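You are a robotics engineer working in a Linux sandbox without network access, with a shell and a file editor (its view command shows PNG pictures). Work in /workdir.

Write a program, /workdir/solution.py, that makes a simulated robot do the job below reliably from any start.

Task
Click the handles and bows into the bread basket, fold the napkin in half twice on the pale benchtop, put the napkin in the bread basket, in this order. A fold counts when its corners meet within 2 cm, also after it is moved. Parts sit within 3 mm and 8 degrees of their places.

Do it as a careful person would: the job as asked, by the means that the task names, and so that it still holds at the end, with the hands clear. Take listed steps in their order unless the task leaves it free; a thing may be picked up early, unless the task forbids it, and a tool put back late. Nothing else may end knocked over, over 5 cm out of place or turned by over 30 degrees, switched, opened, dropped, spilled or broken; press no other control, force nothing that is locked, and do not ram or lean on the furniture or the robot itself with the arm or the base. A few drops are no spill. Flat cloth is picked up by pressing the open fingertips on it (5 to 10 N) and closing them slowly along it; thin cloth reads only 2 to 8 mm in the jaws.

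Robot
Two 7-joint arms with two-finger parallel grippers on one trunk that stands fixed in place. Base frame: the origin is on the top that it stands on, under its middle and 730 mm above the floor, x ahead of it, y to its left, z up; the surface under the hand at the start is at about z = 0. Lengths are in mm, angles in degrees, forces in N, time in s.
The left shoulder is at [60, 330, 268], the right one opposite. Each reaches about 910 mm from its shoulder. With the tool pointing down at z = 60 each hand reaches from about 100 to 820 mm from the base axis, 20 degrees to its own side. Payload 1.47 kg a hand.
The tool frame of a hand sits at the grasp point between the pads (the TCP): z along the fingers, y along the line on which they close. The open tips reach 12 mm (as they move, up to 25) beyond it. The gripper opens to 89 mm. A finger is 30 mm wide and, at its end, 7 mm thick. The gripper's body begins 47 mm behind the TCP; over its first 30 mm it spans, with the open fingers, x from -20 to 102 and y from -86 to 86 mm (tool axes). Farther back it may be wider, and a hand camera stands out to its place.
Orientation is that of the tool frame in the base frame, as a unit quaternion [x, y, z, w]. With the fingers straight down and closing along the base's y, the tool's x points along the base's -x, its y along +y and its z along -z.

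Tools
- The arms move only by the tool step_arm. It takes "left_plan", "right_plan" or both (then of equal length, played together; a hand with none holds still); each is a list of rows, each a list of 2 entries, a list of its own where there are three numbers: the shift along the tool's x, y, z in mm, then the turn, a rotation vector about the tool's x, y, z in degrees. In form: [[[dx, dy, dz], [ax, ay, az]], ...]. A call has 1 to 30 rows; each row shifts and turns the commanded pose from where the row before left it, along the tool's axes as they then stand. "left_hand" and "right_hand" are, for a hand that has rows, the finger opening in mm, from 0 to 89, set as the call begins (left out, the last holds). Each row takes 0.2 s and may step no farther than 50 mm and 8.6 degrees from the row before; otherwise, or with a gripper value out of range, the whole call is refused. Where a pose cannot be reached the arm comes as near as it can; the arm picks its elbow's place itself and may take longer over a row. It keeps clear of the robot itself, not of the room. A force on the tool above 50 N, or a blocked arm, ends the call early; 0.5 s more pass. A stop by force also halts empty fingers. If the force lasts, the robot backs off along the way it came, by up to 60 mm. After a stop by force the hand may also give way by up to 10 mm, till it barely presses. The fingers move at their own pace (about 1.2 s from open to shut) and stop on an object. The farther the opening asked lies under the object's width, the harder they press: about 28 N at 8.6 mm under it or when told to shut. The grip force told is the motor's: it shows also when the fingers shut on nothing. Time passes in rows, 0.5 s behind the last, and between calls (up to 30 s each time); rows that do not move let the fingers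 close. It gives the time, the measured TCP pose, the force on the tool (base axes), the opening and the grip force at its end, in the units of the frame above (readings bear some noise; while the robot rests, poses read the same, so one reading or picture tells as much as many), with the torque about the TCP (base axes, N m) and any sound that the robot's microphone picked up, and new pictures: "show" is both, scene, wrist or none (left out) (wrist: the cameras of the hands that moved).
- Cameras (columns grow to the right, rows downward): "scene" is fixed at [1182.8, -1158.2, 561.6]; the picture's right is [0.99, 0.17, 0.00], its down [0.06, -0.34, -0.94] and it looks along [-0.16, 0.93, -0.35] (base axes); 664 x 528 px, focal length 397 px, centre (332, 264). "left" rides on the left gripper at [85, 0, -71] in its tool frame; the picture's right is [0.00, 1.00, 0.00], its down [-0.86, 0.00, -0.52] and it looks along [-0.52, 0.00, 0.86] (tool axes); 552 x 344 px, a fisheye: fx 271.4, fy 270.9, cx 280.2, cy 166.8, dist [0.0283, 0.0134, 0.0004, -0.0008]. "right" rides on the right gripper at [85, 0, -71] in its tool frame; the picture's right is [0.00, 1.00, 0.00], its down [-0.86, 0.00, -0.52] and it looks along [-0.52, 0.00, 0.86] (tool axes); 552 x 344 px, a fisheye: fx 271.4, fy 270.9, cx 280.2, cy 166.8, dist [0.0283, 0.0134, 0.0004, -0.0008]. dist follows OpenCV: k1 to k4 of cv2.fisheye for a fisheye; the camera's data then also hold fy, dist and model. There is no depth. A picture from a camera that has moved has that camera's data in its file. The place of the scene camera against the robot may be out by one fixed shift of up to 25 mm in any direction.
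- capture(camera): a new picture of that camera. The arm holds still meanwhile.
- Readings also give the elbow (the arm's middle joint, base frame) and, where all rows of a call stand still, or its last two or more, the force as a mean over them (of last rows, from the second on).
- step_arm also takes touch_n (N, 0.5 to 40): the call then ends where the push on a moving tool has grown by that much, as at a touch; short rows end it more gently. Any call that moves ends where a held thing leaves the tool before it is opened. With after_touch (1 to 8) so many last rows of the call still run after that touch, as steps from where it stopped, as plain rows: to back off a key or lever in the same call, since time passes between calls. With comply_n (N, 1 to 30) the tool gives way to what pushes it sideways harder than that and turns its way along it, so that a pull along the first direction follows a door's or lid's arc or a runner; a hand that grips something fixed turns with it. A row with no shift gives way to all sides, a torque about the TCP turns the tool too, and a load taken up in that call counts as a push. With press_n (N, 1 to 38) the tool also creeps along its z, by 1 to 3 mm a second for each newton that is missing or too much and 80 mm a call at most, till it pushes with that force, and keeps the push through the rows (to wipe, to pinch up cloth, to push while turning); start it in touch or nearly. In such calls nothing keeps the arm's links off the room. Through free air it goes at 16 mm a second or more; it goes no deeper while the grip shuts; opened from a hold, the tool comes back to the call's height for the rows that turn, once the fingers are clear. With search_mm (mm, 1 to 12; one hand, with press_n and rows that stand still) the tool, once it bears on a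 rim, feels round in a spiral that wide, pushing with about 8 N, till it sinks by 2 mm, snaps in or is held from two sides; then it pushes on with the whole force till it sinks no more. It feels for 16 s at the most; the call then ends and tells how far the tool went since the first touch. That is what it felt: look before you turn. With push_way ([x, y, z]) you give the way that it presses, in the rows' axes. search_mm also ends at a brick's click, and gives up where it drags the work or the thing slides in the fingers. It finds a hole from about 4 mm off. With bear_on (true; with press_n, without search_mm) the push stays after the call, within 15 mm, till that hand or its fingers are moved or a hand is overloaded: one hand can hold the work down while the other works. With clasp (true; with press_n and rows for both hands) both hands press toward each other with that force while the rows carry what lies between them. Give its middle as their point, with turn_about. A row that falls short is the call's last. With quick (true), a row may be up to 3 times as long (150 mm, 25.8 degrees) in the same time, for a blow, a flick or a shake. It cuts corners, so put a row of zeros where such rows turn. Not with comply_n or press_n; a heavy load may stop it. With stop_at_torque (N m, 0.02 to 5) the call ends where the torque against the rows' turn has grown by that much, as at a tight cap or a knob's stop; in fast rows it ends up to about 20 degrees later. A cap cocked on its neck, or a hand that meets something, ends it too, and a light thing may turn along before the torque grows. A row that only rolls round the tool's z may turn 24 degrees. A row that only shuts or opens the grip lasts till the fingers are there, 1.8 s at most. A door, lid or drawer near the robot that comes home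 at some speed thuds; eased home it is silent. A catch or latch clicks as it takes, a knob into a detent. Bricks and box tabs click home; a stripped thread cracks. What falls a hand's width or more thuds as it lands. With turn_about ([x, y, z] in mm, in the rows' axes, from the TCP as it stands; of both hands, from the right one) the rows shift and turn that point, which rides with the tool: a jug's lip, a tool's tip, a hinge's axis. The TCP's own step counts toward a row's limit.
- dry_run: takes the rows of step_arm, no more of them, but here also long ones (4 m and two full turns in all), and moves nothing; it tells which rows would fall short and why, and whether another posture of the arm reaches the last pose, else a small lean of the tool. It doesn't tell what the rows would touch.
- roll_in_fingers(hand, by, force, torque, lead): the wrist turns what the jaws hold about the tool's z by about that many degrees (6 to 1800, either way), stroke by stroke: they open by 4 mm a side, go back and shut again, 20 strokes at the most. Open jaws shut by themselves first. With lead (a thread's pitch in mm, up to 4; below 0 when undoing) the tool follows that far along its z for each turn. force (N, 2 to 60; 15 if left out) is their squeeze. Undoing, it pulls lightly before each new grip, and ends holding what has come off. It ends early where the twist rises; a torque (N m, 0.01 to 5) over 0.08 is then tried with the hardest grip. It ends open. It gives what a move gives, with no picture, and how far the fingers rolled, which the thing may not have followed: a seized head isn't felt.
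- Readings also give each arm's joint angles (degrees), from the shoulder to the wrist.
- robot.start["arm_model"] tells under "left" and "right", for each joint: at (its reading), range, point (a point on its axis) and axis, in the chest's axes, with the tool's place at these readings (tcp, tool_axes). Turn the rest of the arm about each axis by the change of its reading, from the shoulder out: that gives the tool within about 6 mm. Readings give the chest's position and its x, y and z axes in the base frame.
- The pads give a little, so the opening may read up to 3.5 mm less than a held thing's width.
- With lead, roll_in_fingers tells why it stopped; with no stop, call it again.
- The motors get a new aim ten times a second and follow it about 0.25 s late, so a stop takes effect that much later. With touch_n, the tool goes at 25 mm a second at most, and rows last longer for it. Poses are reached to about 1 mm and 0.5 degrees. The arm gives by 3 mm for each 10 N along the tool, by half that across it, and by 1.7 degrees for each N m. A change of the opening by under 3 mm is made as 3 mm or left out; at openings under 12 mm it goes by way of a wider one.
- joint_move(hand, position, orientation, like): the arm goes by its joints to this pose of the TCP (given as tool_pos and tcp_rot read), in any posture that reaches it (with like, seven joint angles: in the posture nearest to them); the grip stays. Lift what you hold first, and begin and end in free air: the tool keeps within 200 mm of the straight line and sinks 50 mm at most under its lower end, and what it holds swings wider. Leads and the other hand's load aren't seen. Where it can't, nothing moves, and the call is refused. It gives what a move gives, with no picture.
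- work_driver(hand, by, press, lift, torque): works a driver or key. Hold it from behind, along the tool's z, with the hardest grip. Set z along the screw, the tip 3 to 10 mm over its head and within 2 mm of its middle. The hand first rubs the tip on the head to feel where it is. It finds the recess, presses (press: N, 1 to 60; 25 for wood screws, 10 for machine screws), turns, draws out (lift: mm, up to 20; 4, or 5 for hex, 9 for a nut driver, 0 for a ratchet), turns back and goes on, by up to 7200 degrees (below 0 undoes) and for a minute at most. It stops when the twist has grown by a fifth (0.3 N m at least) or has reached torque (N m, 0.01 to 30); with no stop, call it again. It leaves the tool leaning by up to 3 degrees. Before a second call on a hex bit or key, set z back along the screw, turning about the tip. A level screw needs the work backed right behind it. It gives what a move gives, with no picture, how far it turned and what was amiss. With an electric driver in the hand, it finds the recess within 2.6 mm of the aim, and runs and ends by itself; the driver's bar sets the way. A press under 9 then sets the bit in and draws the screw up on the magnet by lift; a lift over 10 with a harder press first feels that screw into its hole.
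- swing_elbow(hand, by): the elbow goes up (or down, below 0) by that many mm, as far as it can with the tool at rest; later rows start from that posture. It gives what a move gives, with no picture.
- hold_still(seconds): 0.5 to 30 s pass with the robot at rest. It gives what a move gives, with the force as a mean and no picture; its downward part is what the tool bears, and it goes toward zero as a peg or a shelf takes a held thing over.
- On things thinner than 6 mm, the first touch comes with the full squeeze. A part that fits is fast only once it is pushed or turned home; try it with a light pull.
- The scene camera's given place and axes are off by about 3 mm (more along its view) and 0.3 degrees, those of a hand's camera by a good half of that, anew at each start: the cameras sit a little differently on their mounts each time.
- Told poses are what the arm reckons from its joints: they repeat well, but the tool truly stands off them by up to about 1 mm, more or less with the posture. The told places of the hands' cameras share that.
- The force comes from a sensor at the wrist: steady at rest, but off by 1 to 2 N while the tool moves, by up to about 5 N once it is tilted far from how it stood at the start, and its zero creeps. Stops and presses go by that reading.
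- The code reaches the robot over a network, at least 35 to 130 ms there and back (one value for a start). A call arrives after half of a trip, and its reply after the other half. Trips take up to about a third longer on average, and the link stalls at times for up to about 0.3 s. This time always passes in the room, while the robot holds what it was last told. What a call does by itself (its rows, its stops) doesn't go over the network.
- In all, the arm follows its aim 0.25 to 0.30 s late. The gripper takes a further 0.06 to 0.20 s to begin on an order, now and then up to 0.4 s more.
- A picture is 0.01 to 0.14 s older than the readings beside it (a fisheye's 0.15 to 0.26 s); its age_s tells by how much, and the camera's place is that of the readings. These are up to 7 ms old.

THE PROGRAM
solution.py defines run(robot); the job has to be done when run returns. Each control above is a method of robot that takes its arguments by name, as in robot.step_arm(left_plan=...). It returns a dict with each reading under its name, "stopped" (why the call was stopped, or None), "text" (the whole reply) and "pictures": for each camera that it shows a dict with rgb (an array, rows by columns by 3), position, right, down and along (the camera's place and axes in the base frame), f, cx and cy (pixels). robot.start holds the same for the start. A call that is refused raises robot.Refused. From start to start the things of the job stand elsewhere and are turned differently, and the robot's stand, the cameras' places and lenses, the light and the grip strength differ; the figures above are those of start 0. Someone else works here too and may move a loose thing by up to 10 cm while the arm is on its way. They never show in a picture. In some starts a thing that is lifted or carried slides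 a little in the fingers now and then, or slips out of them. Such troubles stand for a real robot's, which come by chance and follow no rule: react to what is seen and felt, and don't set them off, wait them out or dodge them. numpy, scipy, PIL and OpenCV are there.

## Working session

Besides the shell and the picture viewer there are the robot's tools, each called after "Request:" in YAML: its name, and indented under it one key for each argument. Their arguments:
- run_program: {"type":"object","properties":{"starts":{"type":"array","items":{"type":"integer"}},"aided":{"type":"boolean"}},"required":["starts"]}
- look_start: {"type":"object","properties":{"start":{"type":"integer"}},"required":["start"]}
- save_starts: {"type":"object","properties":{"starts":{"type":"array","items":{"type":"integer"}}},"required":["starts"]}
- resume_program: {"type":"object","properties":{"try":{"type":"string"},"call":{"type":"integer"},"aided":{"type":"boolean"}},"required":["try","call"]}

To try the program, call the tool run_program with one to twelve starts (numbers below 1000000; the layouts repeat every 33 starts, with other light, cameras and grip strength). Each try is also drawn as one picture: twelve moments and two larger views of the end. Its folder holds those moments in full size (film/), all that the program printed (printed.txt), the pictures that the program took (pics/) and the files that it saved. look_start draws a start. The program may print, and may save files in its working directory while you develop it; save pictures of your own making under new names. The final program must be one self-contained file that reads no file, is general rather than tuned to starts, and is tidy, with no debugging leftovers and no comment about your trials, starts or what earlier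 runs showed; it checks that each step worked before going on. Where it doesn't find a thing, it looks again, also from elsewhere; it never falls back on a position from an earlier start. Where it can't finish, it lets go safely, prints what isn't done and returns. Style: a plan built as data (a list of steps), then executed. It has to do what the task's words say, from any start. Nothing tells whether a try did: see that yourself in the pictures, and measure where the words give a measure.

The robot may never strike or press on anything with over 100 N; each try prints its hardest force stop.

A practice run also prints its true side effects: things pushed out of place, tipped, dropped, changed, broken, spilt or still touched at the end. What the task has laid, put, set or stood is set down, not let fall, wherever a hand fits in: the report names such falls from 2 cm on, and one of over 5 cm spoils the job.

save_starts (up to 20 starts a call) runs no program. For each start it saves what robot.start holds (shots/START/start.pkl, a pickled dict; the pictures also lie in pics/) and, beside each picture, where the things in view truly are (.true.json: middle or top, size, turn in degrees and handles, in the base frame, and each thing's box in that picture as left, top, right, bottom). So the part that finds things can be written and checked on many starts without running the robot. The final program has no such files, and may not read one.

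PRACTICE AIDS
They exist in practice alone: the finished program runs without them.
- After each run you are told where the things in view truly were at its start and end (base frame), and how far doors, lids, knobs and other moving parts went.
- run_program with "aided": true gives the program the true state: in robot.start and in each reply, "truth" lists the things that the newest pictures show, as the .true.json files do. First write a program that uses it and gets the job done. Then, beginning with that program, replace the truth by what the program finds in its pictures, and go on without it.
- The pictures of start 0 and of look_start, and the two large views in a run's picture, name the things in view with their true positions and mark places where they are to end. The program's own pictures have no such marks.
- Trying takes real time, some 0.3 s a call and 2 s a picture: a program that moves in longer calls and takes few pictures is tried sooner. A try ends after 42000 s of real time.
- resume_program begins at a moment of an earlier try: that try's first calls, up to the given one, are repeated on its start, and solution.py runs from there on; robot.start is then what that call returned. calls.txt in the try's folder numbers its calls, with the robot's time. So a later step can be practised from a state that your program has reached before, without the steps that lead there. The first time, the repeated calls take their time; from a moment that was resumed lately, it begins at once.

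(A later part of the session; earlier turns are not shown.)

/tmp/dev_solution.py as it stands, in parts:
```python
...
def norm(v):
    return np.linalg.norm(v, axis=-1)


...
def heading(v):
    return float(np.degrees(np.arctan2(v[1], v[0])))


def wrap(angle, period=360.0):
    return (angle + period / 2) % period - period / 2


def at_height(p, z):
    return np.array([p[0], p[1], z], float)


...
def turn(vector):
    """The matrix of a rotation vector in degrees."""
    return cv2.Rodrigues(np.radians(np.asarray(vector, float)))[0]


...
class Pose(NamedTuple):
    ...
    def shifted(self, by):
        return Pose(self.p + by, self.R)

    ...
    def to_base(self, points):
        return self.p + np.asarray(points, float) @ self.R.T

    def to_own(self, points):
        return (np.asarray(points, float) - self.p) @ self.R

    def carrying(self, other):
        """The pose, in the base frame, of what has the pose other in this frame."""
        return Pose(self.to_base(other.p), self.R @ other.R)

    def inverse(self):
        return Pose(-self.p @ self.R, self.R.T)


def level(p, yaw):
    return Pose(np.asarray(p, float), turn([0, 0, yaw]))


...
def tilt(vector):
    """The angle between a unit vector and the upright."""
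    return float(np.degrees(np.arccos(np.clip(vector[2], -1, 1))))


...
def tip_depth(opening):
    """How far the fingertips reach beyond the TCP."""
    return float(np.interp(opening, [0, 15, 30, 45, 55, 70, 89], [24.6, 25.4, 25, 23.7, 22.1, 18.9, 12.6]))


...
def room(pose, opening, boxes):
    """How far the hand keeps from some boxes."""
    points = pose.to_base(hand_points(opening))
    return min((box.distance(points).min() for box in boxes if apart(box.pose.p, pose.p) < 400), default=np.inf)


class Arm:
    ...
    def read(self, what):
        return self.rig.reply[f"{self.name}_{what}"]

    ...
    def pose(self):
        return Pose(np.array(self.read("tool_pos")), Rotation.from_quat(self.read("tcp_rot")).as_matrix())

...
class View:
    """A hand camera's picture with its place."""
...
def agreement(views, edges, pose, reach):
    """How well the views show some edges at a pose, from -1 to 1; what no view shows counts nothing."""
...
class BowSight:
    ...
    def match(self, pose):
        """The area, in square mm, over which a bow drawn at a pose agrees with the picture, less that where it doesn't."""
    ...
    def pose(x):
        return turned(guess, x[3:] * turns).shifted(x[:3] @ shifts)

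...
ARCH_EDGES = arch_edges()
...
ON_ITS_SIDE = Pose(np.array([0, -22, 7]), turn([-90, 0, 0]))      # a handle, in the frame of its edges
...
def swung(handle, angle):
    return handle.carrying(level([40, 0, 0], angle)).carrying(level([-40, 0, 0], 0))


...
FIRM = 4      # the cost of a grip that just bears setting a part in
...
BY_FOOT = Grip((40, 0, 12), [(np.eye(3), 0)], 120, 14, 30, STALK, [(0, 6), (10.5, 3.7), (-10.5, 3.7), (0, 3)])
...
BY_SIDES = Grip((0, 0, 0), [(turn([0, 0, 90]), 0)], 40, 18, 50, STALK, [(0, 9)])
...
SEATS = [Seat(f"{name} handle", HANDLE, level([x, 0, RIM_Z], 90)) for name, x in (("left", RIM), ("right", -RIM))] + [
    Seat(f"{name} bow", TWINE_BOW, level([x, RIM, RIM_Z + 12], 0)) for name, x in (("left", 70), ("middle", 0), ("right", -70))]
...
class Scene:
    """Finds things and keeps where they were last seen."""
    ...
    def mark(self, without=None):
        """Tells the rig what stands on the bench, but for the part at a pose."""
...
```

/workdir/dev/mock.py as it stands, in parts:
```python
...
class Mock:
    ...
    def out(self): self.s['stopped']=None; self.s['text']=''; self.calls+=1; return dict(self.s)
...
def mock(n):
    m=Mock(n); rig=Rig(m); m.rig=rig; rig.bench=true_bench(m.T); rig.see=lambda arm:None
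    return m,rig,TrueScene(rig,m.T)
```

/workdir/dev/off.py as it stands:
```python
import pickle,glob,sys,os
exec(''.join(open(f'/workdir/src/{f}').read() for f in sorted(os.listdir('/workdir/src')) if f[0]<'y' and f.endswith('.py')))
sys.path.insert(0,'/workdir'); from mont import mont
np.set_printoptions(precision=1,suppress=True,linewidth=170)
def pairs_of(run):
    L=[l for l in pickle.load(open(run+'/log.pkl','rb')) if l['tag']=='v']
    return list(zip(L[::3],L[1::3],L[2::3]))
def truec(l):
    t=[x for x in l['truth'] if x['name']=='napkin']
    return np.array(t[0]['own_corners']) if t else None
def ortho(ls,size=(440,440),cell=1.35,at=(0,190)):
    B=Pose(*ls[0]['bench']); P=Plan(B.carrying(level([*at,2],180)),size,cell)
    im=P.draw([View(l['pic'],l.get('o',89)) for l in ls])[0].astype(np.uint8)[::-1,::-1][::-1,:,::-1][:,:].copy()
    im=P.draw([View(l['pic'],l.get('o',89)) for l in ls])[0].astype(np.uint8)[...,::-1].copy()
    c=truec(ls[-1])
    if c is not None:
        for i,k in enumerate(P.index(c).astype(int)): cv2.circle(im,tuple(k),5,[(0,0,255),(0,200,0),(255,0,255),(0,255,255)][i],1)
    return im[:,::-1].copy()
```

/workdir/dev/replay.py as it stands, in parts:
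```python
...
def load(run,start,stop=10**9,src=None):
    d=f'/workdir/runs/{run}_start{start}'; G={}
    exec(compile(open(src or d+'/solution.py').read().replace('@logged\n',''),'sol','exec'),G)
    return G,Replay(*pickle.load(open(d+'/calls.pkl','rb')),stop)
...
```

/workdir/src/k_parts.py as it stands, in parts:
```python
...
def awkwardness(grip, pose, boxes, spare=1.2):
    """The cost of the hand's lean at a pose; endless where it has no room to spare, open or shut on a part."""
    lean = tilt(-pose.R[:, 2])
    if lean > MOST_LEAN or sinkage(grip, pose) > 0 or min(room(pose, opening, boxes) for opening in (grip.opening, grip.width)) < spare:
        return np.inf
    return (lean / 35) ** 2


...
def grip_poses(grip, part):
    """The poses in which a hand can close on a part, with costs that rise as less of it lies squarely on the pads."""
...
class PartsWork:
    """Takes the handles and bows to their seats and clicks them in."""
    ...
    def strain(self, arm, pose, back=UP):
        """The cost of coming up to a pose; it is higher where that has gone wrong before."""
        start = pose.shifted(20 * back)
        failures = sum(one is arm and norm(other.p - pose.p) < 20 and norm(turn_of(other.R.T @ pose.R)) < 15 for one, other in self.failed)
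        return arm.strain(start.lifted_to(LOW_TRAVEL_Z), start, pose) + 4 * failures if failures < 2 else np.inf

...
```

Request:
run_program:
  starts: [125,146,155,160,136,103,107,142,166,182,99,185]
  aided: true

```text
start 125: the program ran to its end; ended at 1305 s after 871 calls; force stops 0; side effects: none; picture: runs/125_start125/film.png
truly, at the start (base frame, mm): rope handle middle [748.0, -373.0, 44.0], turned 137.0 degrees; rope handle middle [711.0, -339.0, 44.0], turned 137.0 degrees; twine bow middle [551.0, -219.0, 16.0], turned 137.0 degrees; twine bow middle [694.0, -302.0, 19.0], turned 51.0 degrees; twine bow middle [622.0, -150.0, 14.0], turned -175.0 degrees; napkin middle [284.0, -130.0, 11.0], its own corners [[433.0, -96.0, 1.0], [372.0, -124.0, 1.0], [117.0, -152.0, 1.0], [305.0, -188.0, 1.0]], 27% lying open; pale benchtop top [276.0, -247.0, 0.0], turned 135.0 degrees; bread basket top [187.0, 103.0, 5.0], turned 135.0 degrees; bread basket middle [187.0, 103.0, 23.0], turned 135.0 degrees; handle board middle [667.0, -299.0, 11.0], turned 137.0 degrees
truly, at the end (base frame, mm): rope handle middle [103.0, 181.0, 68.0], turned 136.0 degrees; rope handle middle [271.0, 17.0, 68.0], turned -45.0 degrees; twine bow middle [105.0, 15.0, 49.0], turned -44.0 degrees; twine bow middle [55.0, 63.0, 49.0], turned -44.0 degrees; twine bow middle [156.0, -35.0, 50.0], turned -45.0 degrees; napkin middle [284.0, -130.0, 11.0], its own corners [[433.0, -96.0, 1.0], [372.0, -124.0, 1.0], [117.0, -152.0, 1.0], [305.0, -188.0, 1.0]], 27% lying open; pale benchtop top [276.0, -247.0, 0.0], turned 135.0 degrees; bread basket top [187.0, 99.0, 5.0], turned 136.0 degrees; bread basket middle [187.0, 99.0, 23.0], turned 136.0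 degrees; lantern foot middle [389.0, -764.0, 83.0], turned 135.0 degrees; handle board middle [667.0, -299.0, 11.0], turned 137.0 degrees; wound flower pot middle [283.0, -657.0, 38.0], turned 135.0 degrees; winder base middle [-184.0, -191.0, 37.0], turned 135.0 degrees; dyed twine ball middle [432.0, -891.0, 34.0], turned -5.0 degrees

start 146: the program ran to its end; ended at 882 s after 576 calls; force stops 0; side effects: none; picture: runs/125_start146/film.png
truly, at the start (base frame, mm): rope handle middle [344.0, -665.0, 44.0], turned 103.0 degrees; rope handle middle [332.0, -616.0, 44.0], turned 103.0 degrees; twine bow middle [238.0, -565.0, 14.0], turned -91.0 degrees; twine bow middle [249.0, -427.0, 10.0], turned -38.0 degrees; twine bow middle [326.0, -433.0, 19.0], turned 169.0 degrees; napkin middle [72.0, -180.0, 13.0], its own corners [[213.0, -233.0, 9.0], [148.0, -230.0, 1.0], [-28.0, -67.0, 1.0], [51.0, -247.0, 1.0]], 30% lying open; pale benchtop top [70.0, -220.0, 0.0], turned 90.0 degrees; bread basket top [255.0, 90.0, 5.0], turned 90.0 degrees; bread basket middle [255.0, 90.0, 23.0], turned 90.0 degrees; lantern foot middle [-215.0, -665.0, 83.0], turned 90.0 degrees
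truly, at the end (base frame, mm): rope handle middle [254.0, -33.0, 68.0], turned 90.0 degrees; rope handle middle [254.0, 202.0, 68.0], turned 90.0 degrees; twine bow middle [136.0, 14.0, 49.0], turned -90.0 degrees; twine bow middle [136.0, 84.0, 49.0], turned -90.0 degrees; twine bow middle [136.0, 154.0, 49.0], turned -90.0 degrees; napkin middle [72.0, -180.0, 13.0], its own corners [[213.0, -233.0, 9.0], [148.0, -230.0, 1.0], [-28.0, -67.0, 1.0], [51.0, -247.0, 1.0]], 30% lying open; pale benchtop top [70.0, -220.0, 0.0], turned 90.0 degrees; bread basket top [254.0, 84.0, 5.0], turned 90.0 degrees; bread basket middle [254.0, 84.0, 23.0], turned 90.0 degrees; stave board middle [105.0, 90.0, -174.0], turned 90.0 degrees

start 155: the program ran to its end; ended at 1296 s after 784 calls; force stops 0; side effects: none; picture: runs/125_start155/film.png
truly, at the start (base frame, mm): rope handle middle [681.0, -418.0, 44.0], turned 108.0 degrees; rope handle middle [666.0, -370.0, 44.0], turned 108.0 degrees; twine bow middle [699.0, -315.0, 19.0], turned 93.0 degrees; twine bow middle [644.0, -182.0, 19.0], turned 1.0 degrees; twine bow middle [540.0, -223.0, 14.0], turned -81.0 degrees; napkin middle [355.0, -200.0, 14.0], its own corners [[485.0, -141.0, 1.0], [439.0, -181.0, 1.0], [195.0, -230.0, 1.0], [393.0, -236.0, 1.0]], 27% lying open; pale benchtop top [276.0, -247.0, 0.0], turned 135.0 degrees; bread basket top [187.0, 103.0, 5.0], turned 135.0 degrees; handle board middle [648.0, -313.0, 11.0], turned 108.0 degrees; bread basket middle [187.0, 103.0, 23.0], turned 135.0 degrees; wound flower pot middle [283.0, -657.0, 38.0], turned 135.0 degrees
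truly, at the end (base frame, mm): rope handle middle [104.0, 183.0, 68.0], turned 136.0 degrees; rope handle middle [272.0, 18.0, 68.0], turned -44.0 degrees; twine bow middle [106.0, 17.0, 49.0], turned -45.0 degrees; twine bow middle [155.0, -32.0, 49.0], turned -45.0 degrees; twine bow middle [56.0, 66.0, 49.0], turned 136.0 degrees; napkin middle [355.0, -200.0, 14.0], its own corners [[485.0, -141.0, 1.0], [439.0, -181.0, 1.0], [195.0, -230.0, 1.0], [393.0, -236.0, 1.0]], 27% lying open; pale benchtop top [276.0, -247.0, 0.0], turned 135.0 degrees; bread basket top [188.0, 101.0, 5.0], turned 135.0 degrees; bread basket middle [188.0, 101.0, 23.0], turned 135.0 degrees; dyed twine ball middle [-283.0, -7.0, 31.0], turned -5.0 degrees; winder base middle [-184.0, -191.0, 37.0], turned 135.0 degrees

start 160: the program ran to its end; ended at 584 s after 369 calls; force stops 0; side effects: none; picture: runs/125_start160/film.png
truly, at the start (base frame, mm): rope handle middle [700.0, -391.0, 44.0], turned 125.0 degrees; rope handle middle [672.0, -350.0, 44.0], turned 125.0 degrees; twine bow middle [530.0, -245.0, 19.0], turned -146.0 degrees; twine bow middle [617.0, -162.0, 19.0], turned -37.0 degrees; twine bow middle [697.0, -258.0, 10.0], turned -66.0 degrees; napkin middle [379.0, -190.0, 14.0], its own corners [[505.0, -130.0, 1.0], [442.0, -160.0, 1.0], [217.0, -229.0, 1.0], [424.0, -241.0, 1.0]], 31% lying open; pale benchtop top [276.0, -247.0, 0.0], turned 135.0 degrees; bread basket top [187.0, 103.0, 5.0], turned 135.0 degrees; wound flower pot middle [283.0, -657.0, 38.0], turned 135.0 degrees; handle board middle [637.0, -301.0, 11.0], turned 125.0 degrees; bread basket middle [187.0, 103.0, 23.0], turned 135.0 degrees; lantern foot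 middle [389.0, -764.0, 83.0], turned 135.0 degrees
truly, at the end (base frame, mm): rope handle middle [269.0, 16.0, 68.0], turned -45.0 degrees; rope handle middle [103.0, 182.0, 68.0], turned 135.0 degrees; twine bow middle [152.0, -34.0, 49.0], turned -46.0 degrees; twine bow middle [103.0, 16.0, 49.0], turned -44.0 degrees; twine bow middle [53.0, 66.0, 49.0], turned -46.0 degrees; napkin middle [379.0, -190.0, 14.0], its own corners [[505.0, -130.0, 1.0], [442.0, -160.0, 1.0], [217.0, -229.0, 1.0], [424.0, -241.0, 1.0]], 31% lying open; pale benchtop top [276.0, -247.0, 0.0], turned 135.0 degrees; bread basket top [186.0, 99.0, 5.0], turned 135.0 degrees; bread basket middle [186.0, 99.0, 23.0], turned 135.0 degrees; winder base middle [-184.0, -191.0, 37.0], turned 135.0 degrees

start 136: the program ran to its end; ended at 1059 s after 657 calls; force stops 0; side effects: none; picture: runs/125_start136/film.png
truly, at the start (base frame, mm): rope handle middle [410.0, -567.0, 44.0], turned 91.0 degrees; rope handle middle [409.0, -517.0, 44.0], turned 91.0 degrees; twine bow middle [339.0, -362.0, 17.0], turned -45.0 degrees; twine bow middle [473.0, -417.0, 19.0], turned -103.0 degrees; twine bow middle [445.0, -322.0, 19.0], turned -47.0 degrees; napkin middle [241.0, -151.0, 15.0], its own corners [[370.0, -219.0, 1.0], [311.0, -204.0, 1.0], [131.0, -47.0, 1.0], [212.0, -187.0, 7.0]], 24% lying open; pale benchtop top [170.0, -120.0, 0.0], turned 90.0 degrees; bread basket top [355.0, 190.0, 5.0], turned 90.0 degrees; handle board middle [408.0, -457.0, 11.0], turned 91.0 degrees; bread basket middle [355.0, 190.0, 23.0], turned 90.0 degrees
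truly, at the end (base frame, mm): rope handle middle [329.0, 78.0, 68.0], turned 92.0 degrees; rope handle middle [319.0, 313.0, 68.0], turned 93.0 degrees; twine bow middle [209.0, 120.0, 49.0], turned -88.0 degrees; twine bow middle [206.0, 190.0, 49.0], turned -87.0 degrees; twine bow middle [203.0, 260.0, 49.0], turned -87.0 degrees; napkin middle [241.0, -151.0, 15.0], its own corners [[370.0, -219.0, 1.0], [311.0, -204.0, 1.0], [131.0, -47.0, 1.0], [212.0, -187.0, 7.0]], 24% lying open; pale benchtop top [170.0, -120.0, 0.0], turned 90.0 degrees; bread basket top [324.0, 195.0, 5.0], turned 92.0 degrees; bread basket middle [324.0, 195.0, 23.0], turned 92.0 degrees; stave board middle [205.0, 190.0, -174.0], turned 90.0 degrees

start 103: the program ran to its end; ended at 989 s after 600 calls; force stops 0; side effects: none; picture: runs/125_start103/film.png
truly, at the start (base frame, mm): rope handle middle [411.0, -567.0, 44.0], turned 91.0 degrees; rope handle middle [409.0, -517.0, 44.0], turned 91.0 degrees; twine bow middle [339.0, -362.0, 17.0], turned -45.0 degrees; twine bow middle [473.0, -417.0, 19.0], turned -103.0 degrees; twine bow middle [445.0, -322.0, 19.0], turned -47.0 degrees; napkin middle [241.0, -151.0, 15.0], its own corners [[370.0, -219.0, 1.0], [311.0, -204.0, 1.0], [131.0, -47.0, 1.0], [212.0, -187.0, 7.0]], 24% lying open; pale benchtop top [170.0, -120.0, 0.0], turned 90.0 degrees; bread basket top [355.0, 190.0, 5.0], turned 90.0 degrees; bread basket middle [355.0, 190.0, 23.0], turned 90.0 degrees
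truly, at the end (base frame, mm): rope handle middle [351.0, 68.0, 68.0], turned 90.0 degrees; rope handle middle [353.0, 303.0, 68.0], turned 90.0 degrees; twine bow middle [235.0, 256.0, 49.0], turned -92.0 degrees; twine bow middle [235.0, 186.0, 49.0], turned -91.0 degrees; twine bow middle [445.0, 33.0, 8.0], turned 73.0 degrees; napkin middle [241.0, -151.0, 15.0], its own corners [[370.0, -219.0, 1.0], [311.0, -204.0, 1.0], [131.0, -47.0, 1.0], [212.0, -187.0, 7.0]], 24% lying open; pale benchtop top [170.0, -120.0, 0.0], turned 90.0 degrees; bread basket top [352.0, 185.0, 5.0], turned 90.0 degrees; bread basket middle [352.0, 185.0, 23.0], turned 90.0 degrees

start 107: the program ran to its end; ended at 1077 s after 661 calls; force stops 0; side effects: none; picture: runs/125_start107/film.png
truly, at the start (base frame, mm): rope handle middle [749.0, -366.0, 44.0], turned 140.0 degrees; rope handle middle [710.0, -334.0, 44.0], turned 140.0 degrees; twine bow middle [638.0, -320.0, 25.0], turned 140.0 degrees; twine bow middle [644.0, -172.0, 14.0], turned 126.0 degrees; twine bow middle [562.0, -320.0, 14.0], turned -53.0 degrees; napkin middle [349.0, -193.0, 14.0], its own corners [[493.0, -159.0, 1.0], [425.0, -184.0, 1.0], [190.0, -201.0, 1.0], [372.0, -229.0, 3.0]], 27% lying open; pale benchtop top [276.0, -247.0, 0.0], turned 135.0 degrees; bread basket top [187.0, 103.0, 5.0], turned 135.0 degrees; handle board middle [664.0, -296.0, 11.0], turned 140.0 degrees; wound flower pot middle [283.0, -657.0, 38.0], turned 135.0 degrees
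truly, at the end (base frame, mm): rope handle middle [269.0, 11.0, 68.0], turned -44.0 degrees; rope handle middle [101.0, 176.0, 68.0], turned 136.0 degrees; twine bow middle [53.0, 58.0, 49.0], turned -45.0 degrees; twine bow middle [153.0, -40.0, 49.0], turned -45.0 degrees; twine bow middle [103.0, 9.0, 49.0], turned -44.0 degrees; napkin middle [349.0, -193.0, 14.0], its own corners [[493.0, -159.0, 1.0], [425.0, -184.0, 1.0], [190.0, -201.0, 1.0], [372.0, -229.0, 3.0]], 27% lying open; pale benchtop top [276.0, -247.0, 0.0], turned 135.0 degrees; bread basket top [185.0, 93.0, 5.0], turned 136.0 degrees; bread basket middle [185.0, 93.0, 23.0], turned 136.0 degrees; dyed twine ball middle [-283.0, -7.0, 31.0], turned -5.0 degrees; winder base middle [-184.0, -191.0, 37.0], turned 135.0 degrees

start 142: the program ran to its end; ended at 1302 s after 783 calls; force stops 0; side effects: none; picture: runs/125_start142/film.png
truly, at the start (base frame, mm): rope handle middle [712.0, -369.0, 44.0], turned 126.0 degrees; rope handle middle [682.0, -328.0, 44.0], turned 126.0 degrees; twine bow middle [528.0, -258.0, 14.0], turned -60.0 degrees; twine bow middle [568.0, -307.0, 14.0], turned -87.0 degrees; twine bow middle [677.0, -271.0, 24.0], turned 39.0 degrees; napkin middle [362.0, -197.0, 12.0], its own corners [[487.0, -123.0, 1.0], [428.0, -176.0, 1.0], [213.0, -252.0, 1.0], [396.0, -248.0, 1.0]], 27% lying open; pale benchtop top [276.0, -247.0, 0.0], turned 135.0 degrees; bread basket top [187.0, 103.0, 5.0], turned 135.0 degrees; bread basket middle [187.0, 103.0, 23.0], turned 135.0 degrees; handle board middle [647.0, -279.0, 11.0], turned 126.0 degrees
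truly, at the end (base frame, mm): rope handle middle [273.0, 15.0, 68.0], turned -44.0 degrees; rope handle middle [105.0, 178.0, 68.0], turned 136.0 degrees; twine bow middle [57.0, 61.0, 49.0], turned -44.0 degrees; twine bow middle [609.0, -544.0, 8.0], turned 151.0 degrees; napkin middle [362.0, -197.0, 12.0], its own corners [[487.0, -123.0, 1.0], [428.0, -176.0, 1.0], [213.0, -252.0, 1.0], [396.0, -248.0, 1.0]], 27% lying open; pale benchtop top [276.0, -247.0, 0.0], turned 135.0 degrees; handle board middle [647.0, -279.0, 11.0], turned 126.0 degrees; lantern foot middle [389.0, -764.0, 83.0], turned 135.0 degrees; wound flower pot middle [283.0, -657.0, 38.0], turned 135.0 degrees; dyed twine ball middle [432.0, -891.0, 34.0], turned -5.0 degrees

start 166: the program ran to its end; ended at 1302 s after 820 calls; force stops 0; side effects: none; picture: runs/125_start166/film.png
truly, at the start (base frame, mm): rope handle middle [719.0, -404.0, 44.0], turned 119.0 degrees; rope handle middle [695.0, -361.0, 44.0], turned 119.0 degrees; twine bow middle [545.0, -286.0, 14.0], turned 119.0 degrees; twine bow middle [703.0, -241.0, 11.0], turned 103.0 degrees; twine bow middle [639.0, -184.0, 19.0], turned -156.0 degrees; napkin middle [316.0, -242.0, 14.0], its own corners [[454.0, -189.0, 1.0], [399.0, -233.0, 1.0], [161.0, -260.0, 2.0], [320.0, -299.0, 1.0]], 25% lying open; pale benchtop top [276.0, -247.0, 0.0], turned 135.0 degrees; bread basket top [187.0, 103.0, 5.0], turned 135.0 degrees; handle board middle [665.0, -308.0, 11.0], turned 119.0 degrees; wound flower pot middle [283.0, -657.0, 38.0], turned 135.0 degrees; bread basket middle [187.0, 103.0, 23.0], turned 135.0 degrees
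truly, at the end (base frame, mm): rope handle middle [528.0, -491.0, 33.0], turned 75.0 degrees; rope handle middle [104.0, 183.0, 68.0], turned 135.0 degrees; twine bow middle [545.0, -286.0, 14.0], turned 119.0 degrees; twine bow middle [703.0, -241.0, 11.0], turned 103.0 degrees; twine bow middle [639.0, -184.0, 19.0], turned -156.0 degrees; napkin middle [316.0, -242.0, 14.0], its own corners [[454.0, -189.0, 1.0], [399.0, -233.0, 1.0], [161.0, -260.0, 2.0], [320.0, -299.0, 1.0]], 25% lying open; pale benchtop top [276.0, -247.0, 0.0], turned 135.0 degrees; bread basket top [188.0, 101.0, 5.0], turned 135.0 degrees; handle board middle [665.0, -308.0, 11.0], turned 119.0 degrees

start 182: the program ran to its end; ended at 1167 s after 799 calls; force stops 0; side effects: none; picture: runs/125_start182/film.png
truly, at the start (base frame, mm): rope handle middle [399.0, -200.0, 44.0], turned 99.0 degrees; rope handle middle [392.0, -151.0, 44.0], turned 99.0 degrees; twine bow middle [305.0, 10.0, 19.0], turned 176.0 degrees; twine bow middle [409.0, -37.0, 25.0], turned 99.0 degrees; twine bow middle [418.0, 35.0, 19.0], turned 180.0 degrees; napkin middle [253.0, 190.0, 14.0], its own corners [[396.0, 155.0, 1.0], [322.0, 159.0, 1.0], [102.0, 259.0, 1.0], [259.0, 126.0, 1.0]], 31% lying open; pale benchtop top [120.0, 230.0, 0.0], turned 90.0 degrees; bread basket top [305.0, 540.0, 5.0], turned 90.0 degrees; handle board middle [382.0, -92.0, 11.0], turned 99.0 degrees; bread basket middle [305.0, 540.0, 23.0], turned 90.0 degrees
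truly, at the end (base frame, mm): rope handle middle [298.0, 420.0, 68.0], turned 89.0 degrees; rope handle middle [299.0, 655.0, 68.0], turned 90.0 degrees; twine bow middle [181.0, 538.0, 49.0], turned -90.0 degrees; twine bow middle [182.0, 608.0, 49.0], turned 88.0 degrees; twine bow middle [181.0, 468.0, 49.0], turned 90.0 degrees; napkin middle [253.0, 190.0, 14.0], its own corners [[396.0, 155.0, 1.0], [322.0, 159.0, 1.0], [102.0, 259.0, 1.0], [259.0, 126.0, 1.0]], 31% lying open; pale benchtop top [120.0, 230.0, 0.0], turned 90.0 degrees; bread basket top [299.0, 538.0, 5.0], turned 90.0 degrees; bread basket middle [299.0, 538.0, 23.0], turned 90.0 degrees

start 99: the program ran to its end; ended at 706 s after 439 calls; force stops 0; side effects: none; picture: runs/125_start99/film.png
truly, at the start (base frame, mm): rope handle middle [727.0, -399.0, 44.0], turned 127.0 degrees; rope handle middle [697.0, -359.0, 44.0], turned 127.0 degrees; twine bow middle [600.0, -175.0, 10.0], turned -1.0 degrees; twine bow middle [540.0, -291.0, 14.0], turned -55.0 degrees; twine bow middle [633.0, -356.0, 19.0], turned -54.0 degrees; napkin middle [361.0, -149.0, 13.0], its own corners [[512.0, -134.0, 2.0], [431.0, -145.0, 1.0], [192.0, -148.0, 1.0], [344.0, -217.0, 1.0]], 29% lying open; pale benchtop top [276.0, -247.0, 0.0], turned 135.0 degrees; bread basket top [187.0, 103.0, 5.0], turned 135.0 degrees; bread basket middle [187.0, 103.0, 23.0], turned 135.0 degrees; wound flower pot middle [283.0, -657.0, 38.0], turned 135.0 degrees; handle board middle [661.0, -311.0, 11.0], turned 127.0 degrees
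truly, at the end (base frame, mm): rope handle middle [269.0, 16.0, 68.0], turned -45.0 degrees; rope handle middle [102.0, 182.0, 68.0], turned 135.0 degrees; twine bow middle [102.0, 16.0, 49.0], turned -45.0 degrees; twine bow middle [152.0, -33.0, 49.0], turned -44.0 degrees; twine bow middle [53.0, 65.0, 49.0], turned -46.0 degrees; napkin middle [361.0, -149.0, 13.0], its own corners [[512.0, -134.0, 2.0], [431.0, -145.0, 1.0], [192.0, -148.0, 1.0], [344.0, -217.0, 1.0]], 29% lying open; pale benchtop top [276.0, -247.0, 0.0], turned 135.0 degrees; bread basket top [185.0, 99.0, 5.0], turned 135.0 degrees; bread basket middle [185.0, 99.0, 23.0], turned 135.0 degrees; dyed twine ball middle [-283.0, -7.0, 31.0], turned -5.0 degrees; winder base middle [-184.0, -191.0, 37.0], turned 135.0 degrees

start 185: the program ran to its end; ended at 875 s after 558 calls; force stops 1, the hardest at 50 N; side effects: none; picture: runs/125_start185/film.png
truly, at the start (base frame, mm): rope handle middle [370.0, -499.0, 44.0], turned 86.0 degrees; rope handle middle [374.0, -449.0, 44.0], turned 86.0 degrees; twine bow middle [415.0, -258.0, 16.0], turned -160.0 degrees; twine bow middle [417.0, -341.0, 25.0], turned 86.0 degrees; twine bow middle [346.0, -246.0, 10.0], turned -64.0 degrees; napkin middle [241.0, -78.0, 14.0], its own corners [[370.0, -173.0, 1.0], [303.0, -131.0, 1.0], [110.0, 34.0, 1.0], [184.0, -138.0, 1.0]], 29% lying open; pale benchtop top [120.0, -70.0, 0.0], turned 90.0 degrees; bread basket top [305.0, 240.0, 5.0], turned 90.0 degrees; handle board middle [378.0, -389.0, 11.0], turned 86.0 degrees; bread basket middle [305.0, 240.0, 23.0], turned 90.0 degrees
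truly, at the end (base frame, mm): rope handle middle [303.0, 116.0, 68.0], turned 90.0 degrees; rope handle middle [303.0, 351.0, 68.0], turned 90.0 degrees; twine bow middle [186.0, 164.0, 49.0], turned -90.0 degrees; twine bow middle [186.0, 304.0, 49.0], turned 89.0 degrees; twine bow middle [186.0, 234.0, 49.0], turned -91.0 degrees; napkin middle [241.0, -78.0, 14.0], its own corners [[370.0, -173.0, 1.0], [303.0, -131.0, 1.0], [110.0, 34.0, 1.0], [184.0, -138.0, 1.0]], 29% lying open; pale benchtop top [120.0, -70.0, 0.0], turned 90.0 degrees; bread basket top [303.0, 234.0, 5.0], turned 90.0 degrees; bread basket middle [303.0, 234.0, 23.0], turned 90.0 degrees; stave board middle [155.0, 240.0, -174.0], turned 90.0 degrees
```

```bash
cd /workdir; cat > /tmp/pl.py <<'E'
import sys,re,glob
def short(f):
    s=''
    for k in open(f).read().split('\n'):
        if k.startswith('NAPKIN'): break
        if m:=re.match(r'\s+(\d+) take (\w+) (\w) l(-?\d+) hold (\S+)',k): s+=f" {m[1]}{m[2][0].upper()}{m[3]}{m[4]}"+('' if 'firm' in k else '~')
        elif m:=re.match(r'\s+approach l\S+ short (\S+) t(\d+)',k): s+=' s%.0f'%float(m[1]) if int(m[2])<10 else ''
        elif m:=re.match(r'\s+approach l\S+ short (\S+) $',k): s+=' h%.0f'%float(m[1])
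        elif m:=re.match(r'\s+dabs \d+ (\d+)',k): s+=' n'+m[1]
        elif m:=re.match(r'\s+swing (-?\d+) .* y(-?\d+) at',k): s+=f' sw{m[1]}({m[2]})' if m[1]!='0' or abs(int(m[2]))>2 else ''
        elif m:=re.match(r'\s+pressed (\d+) \d+ (\w)',k): s+=' p'+m[2]
        elif 'laid' in k: s+=' laid'
        elif 'straightened' in k: s+=' str'
        elif k.startswith('done'): s+=' |'
        elif k.startswith('setback'): s+=' <'+' '.join(k.split(': ',1)[1].replace('the ','').split()[-3:])+'>'
        elif k.startswith(('END','PARTS','EXC')) : s+=' '+k[:9 if k[1]!='X' else 300]
        elif 'passed its limit' in k: s+=' FORCE'+k.split('limit at')[1][:5]
    return s
for f in sorted(glob.glob(f'runs/{sys.argv[1]}_start*/log.txt')):
    if len(sys.argv)<3 or f.split('start')[1].split('/')[0] in sys.argv[2:]: print(f.split('/')[1][9:]+':',short(f))
E
python3 /tmp/pl.py 125
```

```text
103:  | 87Tr-0 s9 n5 pT | 156Tr0 s9 n3 pT | h10 <way to bow> h10 <way to bow> 308Lr-10~ laid 366Lr-46 <bow has slipped> 424Lr-55 s9 n1 h-1 pT | 513Lr20~ laid 569Lr-50 s8 n1 str h-1 pT | <fingers missed bow> <gets at bow> <gets at bow> <gets at bow> <gets at bow> <where it was> <gets at bow> <gets at bow> <gets at bow> <where it was> <gets at bow> <gets at bow> <gets at bow> <where it was> <gets at bow> <gets at bow> END 989 b
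107:  | 92Tr40 s8 n1 pT | 153Tr0 s9 n3 pT | 226Lr-0 s8 n2 str <stand in line> 322Lr10 s7 n5 str <stand in line> 418Lr0 s7 laid 462Lr10 s8 n6 <can't get there> <can't get there> h-1 pT | 637Lr30~ laid 685Lr-36 s8 n7 str h-1 pT | 839Lr-0~ laid 883Lr-60~ laid 926Lr-60 s6 n9 str h-0 pT | END 1077 
125:  | 93Tr40 s6 n30 <into its holes> laid 277Fr-43 s8 sw0(3) sw0(3) sw0(3) sw0(3) sw0(3) sw0(3) sw0(3) sw0(3) n30 <into its holes> laid 446Fr4~ laid 500Fr7~ laid h8 <way to handle> 572Tr20 s8 n6 pT | 665Fr-43 s10 n1 h-0 pT | 760Lr10~ laid 805Lr-60 s9 n1 h-1 pT | 908Lr37 s8 n4 str h-1 pT | 1052Lr0~ <bow has slipped> laid 1115Lr12~ laid 1159Lr-60~ laid 1204Lr-36 s8 n3 str PARTS TIM
136:  | 86Tr-0 s9 n10 pT | 165Tr-0 s9 n1 pT | h12 <way to bow> 292Lr-55 s9 n16 <bow has slipped> laid 409Lr-10~ laid 456Ll-36 s8 n5 str h-2 pT | 610Lr20~ laid 662Lr-50 s8 n1 str h-0 pT | 798Sr-0~ laid 850Ll10~ laid 902Lr20~ laid 961Lr-50 s9 n1 str h-0 pT | END 1059 
142:  | 99Tr40 s9 n8 pT | 181Tr-0 s9 n5 pT | 268Lr0 s7 n4 str <stand in line> 372Lr-0 s8 n6 str <stand in line> 482Lr-0 s8 n5 str <stand in line> 588Lr0 s7 n8 str <stand in line> 697Lr-0 laid 763Lr30~ laid <fingers missed bow> <where it was> 851Lr-40 s9 n4 h-1 pT | 962Lr-0~ laid 1031Lr-60~ laid 1080Lr-60 s8 n7 str h0 pT | 1277Lr-36~ PARTS TIM
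146:  | 101Tr0 s9 n1 pT | 155Tr0 s3 n5 pT | 252Ll-40 s9 n5 str h-1 pT | 417Lr-43 s9 n7 str h-1 pT | 564Lr-60~ laid 618Lr-50 s8 n12 str str str <stand in line> 807Lr10 s9 n2 h-0 pT | END 882 b
155:  | 101Tr40 <handle has slipped> laid 163Tr40 s8 n5 pT | 255Fr3~ laid 315Fl-43 laid 372Fl-53 s10 n1 h-0 pT | 467Lr-50 <bow has slipped> <fingers missed bow> 539Lr10~ laid h2 586Lr-59 n0 <can't get there> laid 668Lr20~ laid 719Lr-40 s9 n15 h-0 pT | 889Ll26 <to its seat> laid 963Lr-36 s8 n4 str h-1 pT | 1115Lr-0~ laid h2 1162Lr-60 s8 n2 str h-0 pT | END 1296 
160:  | 96Tr40 s9 n4 pT | 161Tr0 s9 n5 pF h-0 pT | 270Lr-22 s8 n6 h-1 pT | 390Lr-40 s8 n7 h-1 pT | 505Lr-50 s9 n2 h-1 pT | END 584 b
166:  | 104Tr40 s7 n7 pT | 191Tr-1 <handle has slipped> s-72 laid <to be seen> <to be seen> <to be seen> <gets at handle> PARTS TIM
182:  | 88Tl-0 <handle has slipped> laid 147Fl-43 s9 sw5(5) n0 <swung in fingers> s9 sw0(3) sw0(3) sw0(3) sw0(3) sw0(3) sw0(4) sw0(3) n30 <into its holes> laid 339Fl3~ laid 397Fl-53 s10 sw0(-4) sw0(-4) n7 h5 <has not clicked> s5 n3 pT | 529Tl10 s9 n2 pT | 609Ll16 s8 n21 h-1 pT | 763Ll-50 s8 n9 str h-1 pT | 925Ll-40 s8 n1 <stand in line> 1008Ll10~ laid 1055Ll-40 s8 n7 str h-2 pT | END 1167 
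185:  | 99Tr-20 s8 n1 pT | 154Tr0 s9 n1 pT | 240Lr29 n0 <can't get there> laid 320Ll-16 s8 n3 str h-1 pT | 478Lr27~ FORCE 50 N laid 525Lr-46 s7 n5 str h-2 pT | 706Lr10~ laid 752Lr30~ laid 799Lr-40 s8 n5 h-1 pT | END 874 b
99:  | 97Tr40 s9 n11 pT | 187Tr-0 s9 n10 pF h-1 pT | 306Lr-50 s7 n5 h-1 pT | 423Lr18 s8 n6 str h-1 pT | 578Lr30~ laid 624Lr-40 s8 n1 h-0 pT | END 706 b
```

```bash
cd /workdir && sed -n '/^done: click in the middle bow/,$p' runs/125_start103/log.txt | cut -c1-200 | head -24; echo; sed -n '/^done: click in the right handle/,$p' runs/125_start142/log.txt | cut -c1-200 | head -28; echo; sed -n '/^done: click in the left handle/,$p' runs/125_start166/log.txt | cut -c1-200
```

```text
done: click in the middle bow
   see ['t75(66) d[-1.3,0.5,0.2] y0 ']
setback (click in the right bow): the fingers missed the bow
setback (click in the right bow): no hand gets at the bow
setback (click in the right bow): no hand gets at the bow
setback (click in the right bow): no hand gets at the bow
setback (click in the right bow): no hand gets at the bow
setback (click in the right bow): the bow is not where it was
   see ['t66(66) d[-0.1,0.8,1.3] y0 ']
setback (click in the right bow): no hand gets at the bow
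setback (click in the right bow): no hand gets at the bow
setback (click in the right bow): no hand gets at the bow
setback (click in the right bow): the bow is not where it was
   see ['t71(66) d[-0.2,1.1,1.1] y2 ']
setback (click in the right bow): no hand gets at the bow
setback (click in the right bow): no hand gets at the bow
setback (click in the right bow): no hand gets at the bow
setback (click in the right bow): the bow is not where it was
   see ['t66(66) d[0.0,0.5,1.7] y-0 ']
setback (click in the right bow): no hand gets at the bow
setback (click in the right bow): no hand gets at the bow
END 989 basket [312,219] 0 ['[-117,1,68]y0t0', '[118,-1,68]y0t0', '[71,117,49]y-2t0', '[1,117,49]y-1t0', '[-152,-93,8]y-17t66']
cpu 142

done: click in the right handle
   see []
  268 take loops r l0 hold [0,8] o 37.8 t0(2) d[-0.8,1.0,-0.9] y-0 firm
   measure [-0.8,-0.1,-0.6] t1(2) d[-0.1,0.8,-0.1] y0 firm
   measure [-0.1,-0.4,-0.2] t14(14) d[0.2,0.7,0.5] y-4 firm
    approach l-3 short 7.3 t0
   dabs 300 4 [0.1,-0.1,7.1] [-0.1,1.7,0.2] [5.2,1.4,7.0] [-0.2,1.6,0.4] o 46.4 basket [-0.3,1.8]y-0.2
   see ['t0(0) d[1.4,0.1,-0.0] y1 Y-4']
   straightened 331
setback (click in the left bow): the left bow does not stand in line
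   see ['t0(0) d[-0.3,0.8,0.9] y1 Y-4']
  372 take loops r l-0 hold [0,8] o 46.7 t0(0) d[-0.3,0.8,0.9] y1 firm
   measure [0.2,-0.3,0.2] t1(0) d[-0.4,0.6,1.0] y0 firm
   measure [-0.3,0.1,-0.2] t16(18) d[-1.5,1.1,2.6] y-7 firm
    approach l-6 short 7.8 t0
   dabs 418 6 [-0.1,-0.3,7.4] [-0.1,1.2,7.3] [0.3,-2.2,7.6] [-1.4,1.1,6.2] [-1.6,1.6,0.5] o 44.8 basket [1.2,1.1]y-0.2
   see ['t0(0) d[-0.8,1.3,1.4] y0 Y-10']
   straightened 441
setback (click in the left bow): the left bow does not stand in line
   see ['t0(0) d[0.7,1.0,-0.0] y1 Y-10']
  482 take loops r l-0 hold [0,8] o 46.7 t0(0) d[0.7,1.0,-0.0] y1 firm
   measure [1.3,-0.2,1.2] t1(0) d[-0.0,0.9,0.8] y0 firm
   measure [-0.0,-0.3,-0.0] t14(12) d[0.1,1.1,0.7] y-0 firm
    approach l-2 short 8.1 t0
   dabs 517 5 [-0.4,-0.3,8.2] [0.3,1.9,6.0] [-0.2,2.0,1.3] [4.7,1.6,8.0] [-0.6,2.7,1.0] o 46.7 basket [0.6,2.2]y-0.4
   see ['t7(0) d[-0.0,-0.4,-0.0] y-0 Y3']
   straightened 549
setback (click in the left bow): the left bow does not stand in line

done: click in the left handle
  191 take top r l-1 hold [0,13] o 8.8  firm
setback (click in the right handle): the handle has slipped
    approach l0 short -71.7 t1
   laid []
setback (click in the right handle): the fallen handle is nowhere to be seen
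setback (click in the right handle): the fallen handle is nowhere to be seen
setback (click in the right handle): the fallen handle is nowhere to be seen
   fallen 230 t102(1) d[-148.1,-95.7,15.8] y47 at[528,-491,33]
setback (click in the right handle): no hand gets at the handle
PARTS TIMEOUT
cpu 235
```

```bash
cd /workdir && cat > /tmp/dr2.py <<'E'
exec(open('/workdir/dev/off.py').read())
for s in (125,155,182):
  L=pickle.load(open(f'runs/125_start{s}/log.pkl','rb')); last=0
  for l in L:
    if not 10<l['o']<16: continue
    tool=Pose(*l['tool'])
    if tool.p[2]>100 or tilt(-tool.R[:,2])<30: continue
    b=[t for t in l['truth'] if t['name']=='bread basket' and 'centre' in t]; H=[t for t in l['truth'] if t['name']=='rope handle']
    if not b or not H or l['t']-last<12: continue
    last=l['t']; K=level(at_height(b[0]['centre'],0),b[0]['yaw']); t=min(H,key=lambda t:norm(t['centre']-tool.p)); v=View(l['pic'],l['o'],Pose(*l['mount']))
    if abs(tool.to_own(t['centre'])[1])<20: continue
    yaw=heading(tool.R[:,1]*-np.sign(tool.to_own(t['centre'])[1])); out=[]
    for aside in (10.5,-10.5):
      g=tool.to_base([aside,0,tip_depth(14)-3.7]); part=level([0,0,0],yaw); h=part.shifted(g-part.to_base(BY_FOOT.point))
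      sc=[agreement([v],ARCH_EDGES,swung(h,a).carrying(ON_ITS_SIDE.inverse()),1.5) for a in np.arange(-20,20.1,.5)]
      out.append((round(max(sc),2),-20+.5*np.argmax(sc),F if 0 else (h.to_own(t['centre'])-[0,0,21.5]).round(1).tolist()))
    print(s,round(l['t']),l['arm'][0],'true %.1f tilt %d'%(wrap(t['yaw']+90-yaw,180),t['tilt']),*max(out),'o',l['o'])
E
python3 /tmp/dr2.py
```

```text
125 297 r true 2.8 tilt 1 0.32 1.0 [-0.5, -2.8, 1.1] o 13.9
125 311 r true 2.7 tilt 2 0.31 0.5 [-0.7, -2.7, 1.9] o 13.9
125 323 r true 3.1 tilt 3 0.3 0.0 [-0.3, -2.5, 2.2] o 13.9
125 337 r true 3.0 tilt 2 0.3 0.5 [0.1, -2.6, 1.9] o 13.9
125 349 r true 2.5 tilt 3 0.27 0.0 [0.5, -3.0, 2.9] o 13.9
125 364 r true 3.1 tilt 3 0.26 0.5 [0.4, -2.6, 2.4] o 13.9
125 378 r true 2.6 tilt 4 0.25 0.0 [-0.1, -3.0, 3.7] o 13.9
125 688 r true -0.1 tilt 1 0.42 -1.5 [0.3, 0.3, -0.5] o 13.9
155 392 l true -0.4 tilt 2 0.25 2.0 [0.5, -0.0, 0.7] o 14.0
182 169 l true 5.3 tilt 2 0.39 5.0 [1.4, -4.3, 0.9] o 13.9
182 190 l true 7.8 tilt 2 0.38 6.0 [-0.4, -7.0, 0.8] o 13.9
182 204 l true 8.2 tilt 3 0.33 6.0 [0.2, -7.5, 1.5] o 13.9
182 217 l true 8.4 tilt 4 0.29 5.0 [0.8, -7.1, 3.7] o 13.9
182 231 l true 8.5 tilt 4 0.3 5.5 [0.7, -7.0, 2.6] o 13.9
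182 243 l true 8.2 tilt 4 0.32 5.5 [0.4, -7.6, 2.8] o 13.9
182 255 l true 8.2 tilt 4 0.29 5.0 [0.1, -7.6, 3.6] o 13.9
182 270 l true 8.4 tilt 3 0.32 6.0 [0.5, -8.2, 2.8] o 13.9
182 418 l true -3.8 tilt 4 0.38 -2.0 [-0.7, 3.6, 0.6] o 13.9
182 432 l true -4.7 tilt 5 0.26 -1.0 [-0.3, 4.5, 2.4] o 13.9
```

```bash
cd /workdir && grep -B4 -A3 "passed its limit" runs/125_start185/log.txt runs/121_start150/log.txt | cut -c24-220 | head -20; cat dev/mock.py; cat > /tmp/st.py <<'E'
exec(open('/workdir/dev/mock.py').read())
for n in (0,4,14,17,18,20):
    m,rig,ts=mock(n); sc=Scene(rig); sc.board,sc.basket=ts.board,ts.basket; sc.filled=SEATS[:2]; sc.racked=[]; W=PartsWork(sc); out=[]
    for seat in SEATS[2:]:
        sc.filled.append(seat); bow=sc.basket.carrying(seat.place); sc.mark(without=bow)
        o=[(awkwardness(BY_SIDES,pose,rig.boxes),W.strain(arm,pose),arm.name[0],tilt(-pose.R[:,2])) for cost,pose in grip_poses(BY_SIDES._replace(most_roll=60),bow) if cost<FIRM for arm in rig.arms]
        out.append([(round(a+b),c,round(d)) for a,b,c,d in sorted(o,key=lambda x:x[0]+x[1])[:3] if np.isfinite(a+b)])
    print(n,out)
E
python3 /tmp/st.py
```

```text
xt-   pressed 38 442 True z 86
xt-done: click in the left bow
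xt-  478 take loops r l27 hold [6,0] o 36.0 t49(48) d[-0.7,-0.8,0.3] y0 
xt-   measure [-0.1,1.3,0.0] t51(49) d[-1.1,-0.6,0.5] y1 
xt:   !! step_arm 491.5 stopped in row 10 (right hand): the force on the tool passed its limit at 50 N (the readings are from after the stop); the commanded pose is now the m
xt-    approach l-16 short 0.9 t66
xt-   laid [80,170]
xt-  525 take loops r l-46 hold [-6,7] o 38.0 t66(66) d[-0.3,0.1,0.1] y-0 firm

xt-done: click in the right handle
xt-   see []
xt-  247 take loops r l-12 hold [1,0] o 37.6 t91(90) d[-0.8,-0.5,-0.0] y-0 
xt-   measure [-0.1,1.3,0.0] t91(90) d[0.3,-1.2,-0.4] y-3 
xt:   !! step_arm 261.3 stopped in row 8 (right hand): the force on the tool passed its limit at 50 N (the readings are from after the stop); the commanded pose is now the me
xt-    approach l-23 short 1.2 t78
xt-   laid [-520,240]
xt-  296 take loops r l-60 hold [-6,5] o 38.4 t90(90) d[0.2,0.4,-0.4] y-0 firm
exec(open('/workdir/dev/off.py').read()); exec(open('/workdir/dev/dbg.py').read()); exec(open('/workdir/dev/ts.py').read())
import json,copy
class Mock:
    class Refused(Exception): pass
    def __init__(self,n):
        self.start=pickle.load(open(f'/workdir/shots/{n}/start.pkl','rb'))
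        self.T=[];
        for f in sorted(glob.glob(f'/workdir/shots/{n}/**/*.true.json',recursive=True)):
            for t in json.load(open(f))['things']:
                if not any(t['name']==o['name'] and t.get('centre',t.get('top'))==o.get('centre',o.get('top')) for o in self.T): self.T.append(t)
        self.s={k:v for k,v in self.start.items() if k!='pictures'}; self.rig=None; self.grip=2.0; self.calls=0
    def setq(self,arm,q):
        P=arm.chain(q)[0]; self.s[arm.name+'_joint angles']=np.degrees(q).tolist()
    def setp(self,arm,P):
        self.s[arm.name+'_tool_pos']=P.p.tolist(); self.s[arm.name+'_tcp_rot']=Rotation.from_matrix(P.R).as_quat().tolist()
    def out(self): self.s['stopped']=None; self.s['text']=''; self.calls+=1; return dict(self.s)
    def step_arm(self,**a):
        if a.get('touch_n') and 'left_plan' in a and 'right_plan' in a:
            n=max(0,int((283-apart(*[x.pose.p for x in self.rig.arms]))/10)); a={**a,'left_plan':a['left_plan'][:min(n,2)],'right_plan':a['right_plan'][:min(n,2)]}
        for arm in self.rig.arms:
            P=arm.pose; q=arm.joints
            for sh,sp in a.get(arm.name+'_plan',[]):
                P=Pose(P.to_base(sh),P.R@turn(sp)); q2=arm.solve(P,q)
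                if q2 is None: print('   MOCK unreachable',arm.name,self.rig.bench.to_own(P.p).round())
                else: q=q2
            self.setp(arm,P); self.setq(arm,q)
            if arm.name+'_hand' in a: self.s[arm.name+'_opening']=max(a[arm.name+'_hand'],self.grip)
        self.s['t']+=0.5+0.2*max(len(a.get(n+'_plan',[])) for n in('left','right'))
        return self.out()
    def joint_move(self,hand,position,orientation,like):
        arm=[a for a in self.rig.arms if a.name==hand][0]
        self.setp(arm,Pose(np.array(position),Rotation.from_quat(orientation).as_matrix())); self.setq(arm,np.radians(like)); self.s['t']+=2.5; return self.out()
    def dry_run(self,**a): return {'text':''}
    def hold_still(self,**a): return self.out()
def mock(n):
    m=Mock(n); rig=Rig(m); m.rig=rig; rig.bench=true_bench(m.T); rig.see=lambda arm:None
    return m,rig,TrueScene(rig,m.T)
0 [[], [(1, 'l', 20), (1, 'l', 30), (1, 'r', 0)], [(0, 'l', 10), (0, 'l', 20), (1, 'l', 0)]]
4 [[(1, 'r', 10), (2, 'r', 0), (2, 'r', 20)], [(0, 'r', 0), (0, 'r', 10), (0, 'r', 10)], [(0, 'r', 0), (0, 'r', 10), (0, 'r', 20)]]
14 [[(2, 'l', 30), (3, 'l', 20), (3, 'r', 10)], [(0, 'r', 0), (1, 'r', 10), (1, 'l', 30)], [(0, 'r', 20), (0, 'r', 10), (1, 'l', 20)]]
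17 [[(1, 'l', 20), (1, 'l', 30), (1, 'l', 10)], [(1, 'l', 30), (2, 'l', 20), (2, 'l', 10)], [(3, 'l', 20), (4, 'l', 20), (4, 'l', 10)]]
18 [[(3, 'r', 10), (3, 'l', 30), (4, 'l', 20)], [(1, 'r', 10), (1, 'r', 0), (2, 'l', 30)], [(0, 'r', 10), (0, 'r', 0), (0, 'r', 20)]]
20 [[(5, 'l', 40), (5, 'l', 50), (6, 'l', 60)], [(4, 'l', 30), (4, 'l', 30), (4, 'l', 20)], [(2, 'l', 30), (2, 'r', 0), (2, 'r', 10)]]
```

```bash
cd /workdir && cat > /tmp/st.py <<'E'
exec(open('/workdir/dev/mock.py').read())
m,rig,ts=mock(0); sc=Scene(rig); sc.board,sc.basket=ts.board,ts.basket; sc.filled=SEATS[:3]; sc.racked=[]; W=PartsWork(sc); out=[]
bow=sc.basket.carrying(SEATS[2].place); sc.mark(without=bow)
for ang in (0,8,-8,14,-14,20,-20):
  g=BY_SIDES._replace(turns=[(turn([ang,0,0])@turn([0,0,90]),0)]*2)
  o=[(awkwardness(g,pose,rig.boxes),W.strain(arm,pose),arm.name[0],tilt(-pose.R[:,2]),arm.strain(pose),room(pose,50,rig.boxes),room(pose,34,rig.boxes)) for cost,pose in grip_poses(g,bow) if cost<FIRM for arm in rig.arms]
  print(ang,[(round(a+b),c,round(d)) for a,b,c,d,*_ in sorted(o,key=lambda x:x[0]+x[1])[:6:2] if np.isfinite(a+b)], {(x[2],round(x[3]),round(x[4]),round(x[5]),round(x[6])) for x in o if np.isfinite(x[4])} if not ang else '')
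E
python3 /tmp/st.py; grep -h "^   see .*Y" runs/10[5-7]*/log.txt runs/119*/log.txt runs/12[15]*/log.txt | grep -o "Y-\?[0-9]*" | tr -d 'Y-' | sort -n | uniq -c | awk '{printf "%s:%s ",$2,$1}'; echo; grep -h "^END" runs/10[5-7]*/log.txt runs/119*/log.txt runs/12[15]*/log.txt | grep -o ",49\]y-\?[0-9]*" | tr -d '-' | sort | uniq -c
```

```text
0 [] set()
8 [] 
-8 [] 
14 [] 
-14 [] 
20 [] 
-20 [] 
0:62 1:48 2:12 3:11 4:8 5:3 6:7 8:2 9:7 10:4 11:4 12:2 14:3 16:3 18:1 19:1 20:2 22:2 23:1 26:1 27:2 28:1 29:1 30:3 85:2 88:1 
     50 ,49]y0
     46 ,49]y1
      1 ,49]y10
      9 ,49]y2
      3 ,49]y3
      1 ,49]y7
```

```bash
cd /workdir && grep -l -E "^END.*,49\]y-?(7|10|3)t" runs/10[5-7]*/log.txt runs/119*/log.txt runs/12[15]*/log.txt | while read f; do echo $f $(grep -E "^   see .*Y|pressed 38|^done: click in the .* bow" $f | sed -E 's/.* (y-?[0-9]+ Y-?[0-9]+).*/\1/; s/.*pressed.*(True|False).*/p\1/; s/done.*/|/' | tr '\n' ' ') $(grep -o -E "\[-?[0-9]+,11[0-9],49\]y-?[0-9]*" $f); done
```

```text
runs/105_start100/log.txt pTrue pTrue | pTrue | pTrue | [-71,117,49]y-2 [-1,117,49]y3 [69,118,49]y0
runs/105_start117/log.txt pTrue | pTrue | pTrue | [70,118,49]y-7 [0,118,49]y1 [-70,118,49]y0
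runs/106_start179/log.txt pTrue | pTrue | pFalse pTrue | [-71,117,49]y3 [-1,117,49]y-2 [69,118,49]y0
runs/107_start194/log.txt y1 Y0 pTrue | y1 Y6 y0 Y0 pTrue | y-0 Y-3 pTrue | [1,117,49]y0 [71,117,49]y0 [-69,118,49]y-3
runs/119_start117/log.txt y-3 Y-4 pTrue | y1 Y-2 y1 Y0 pTrue | y1 Y-2 y-0 Y0 pTrue | [-1,117,49]y0 [69,117,49]y-10 [-71,117,49]y0
```

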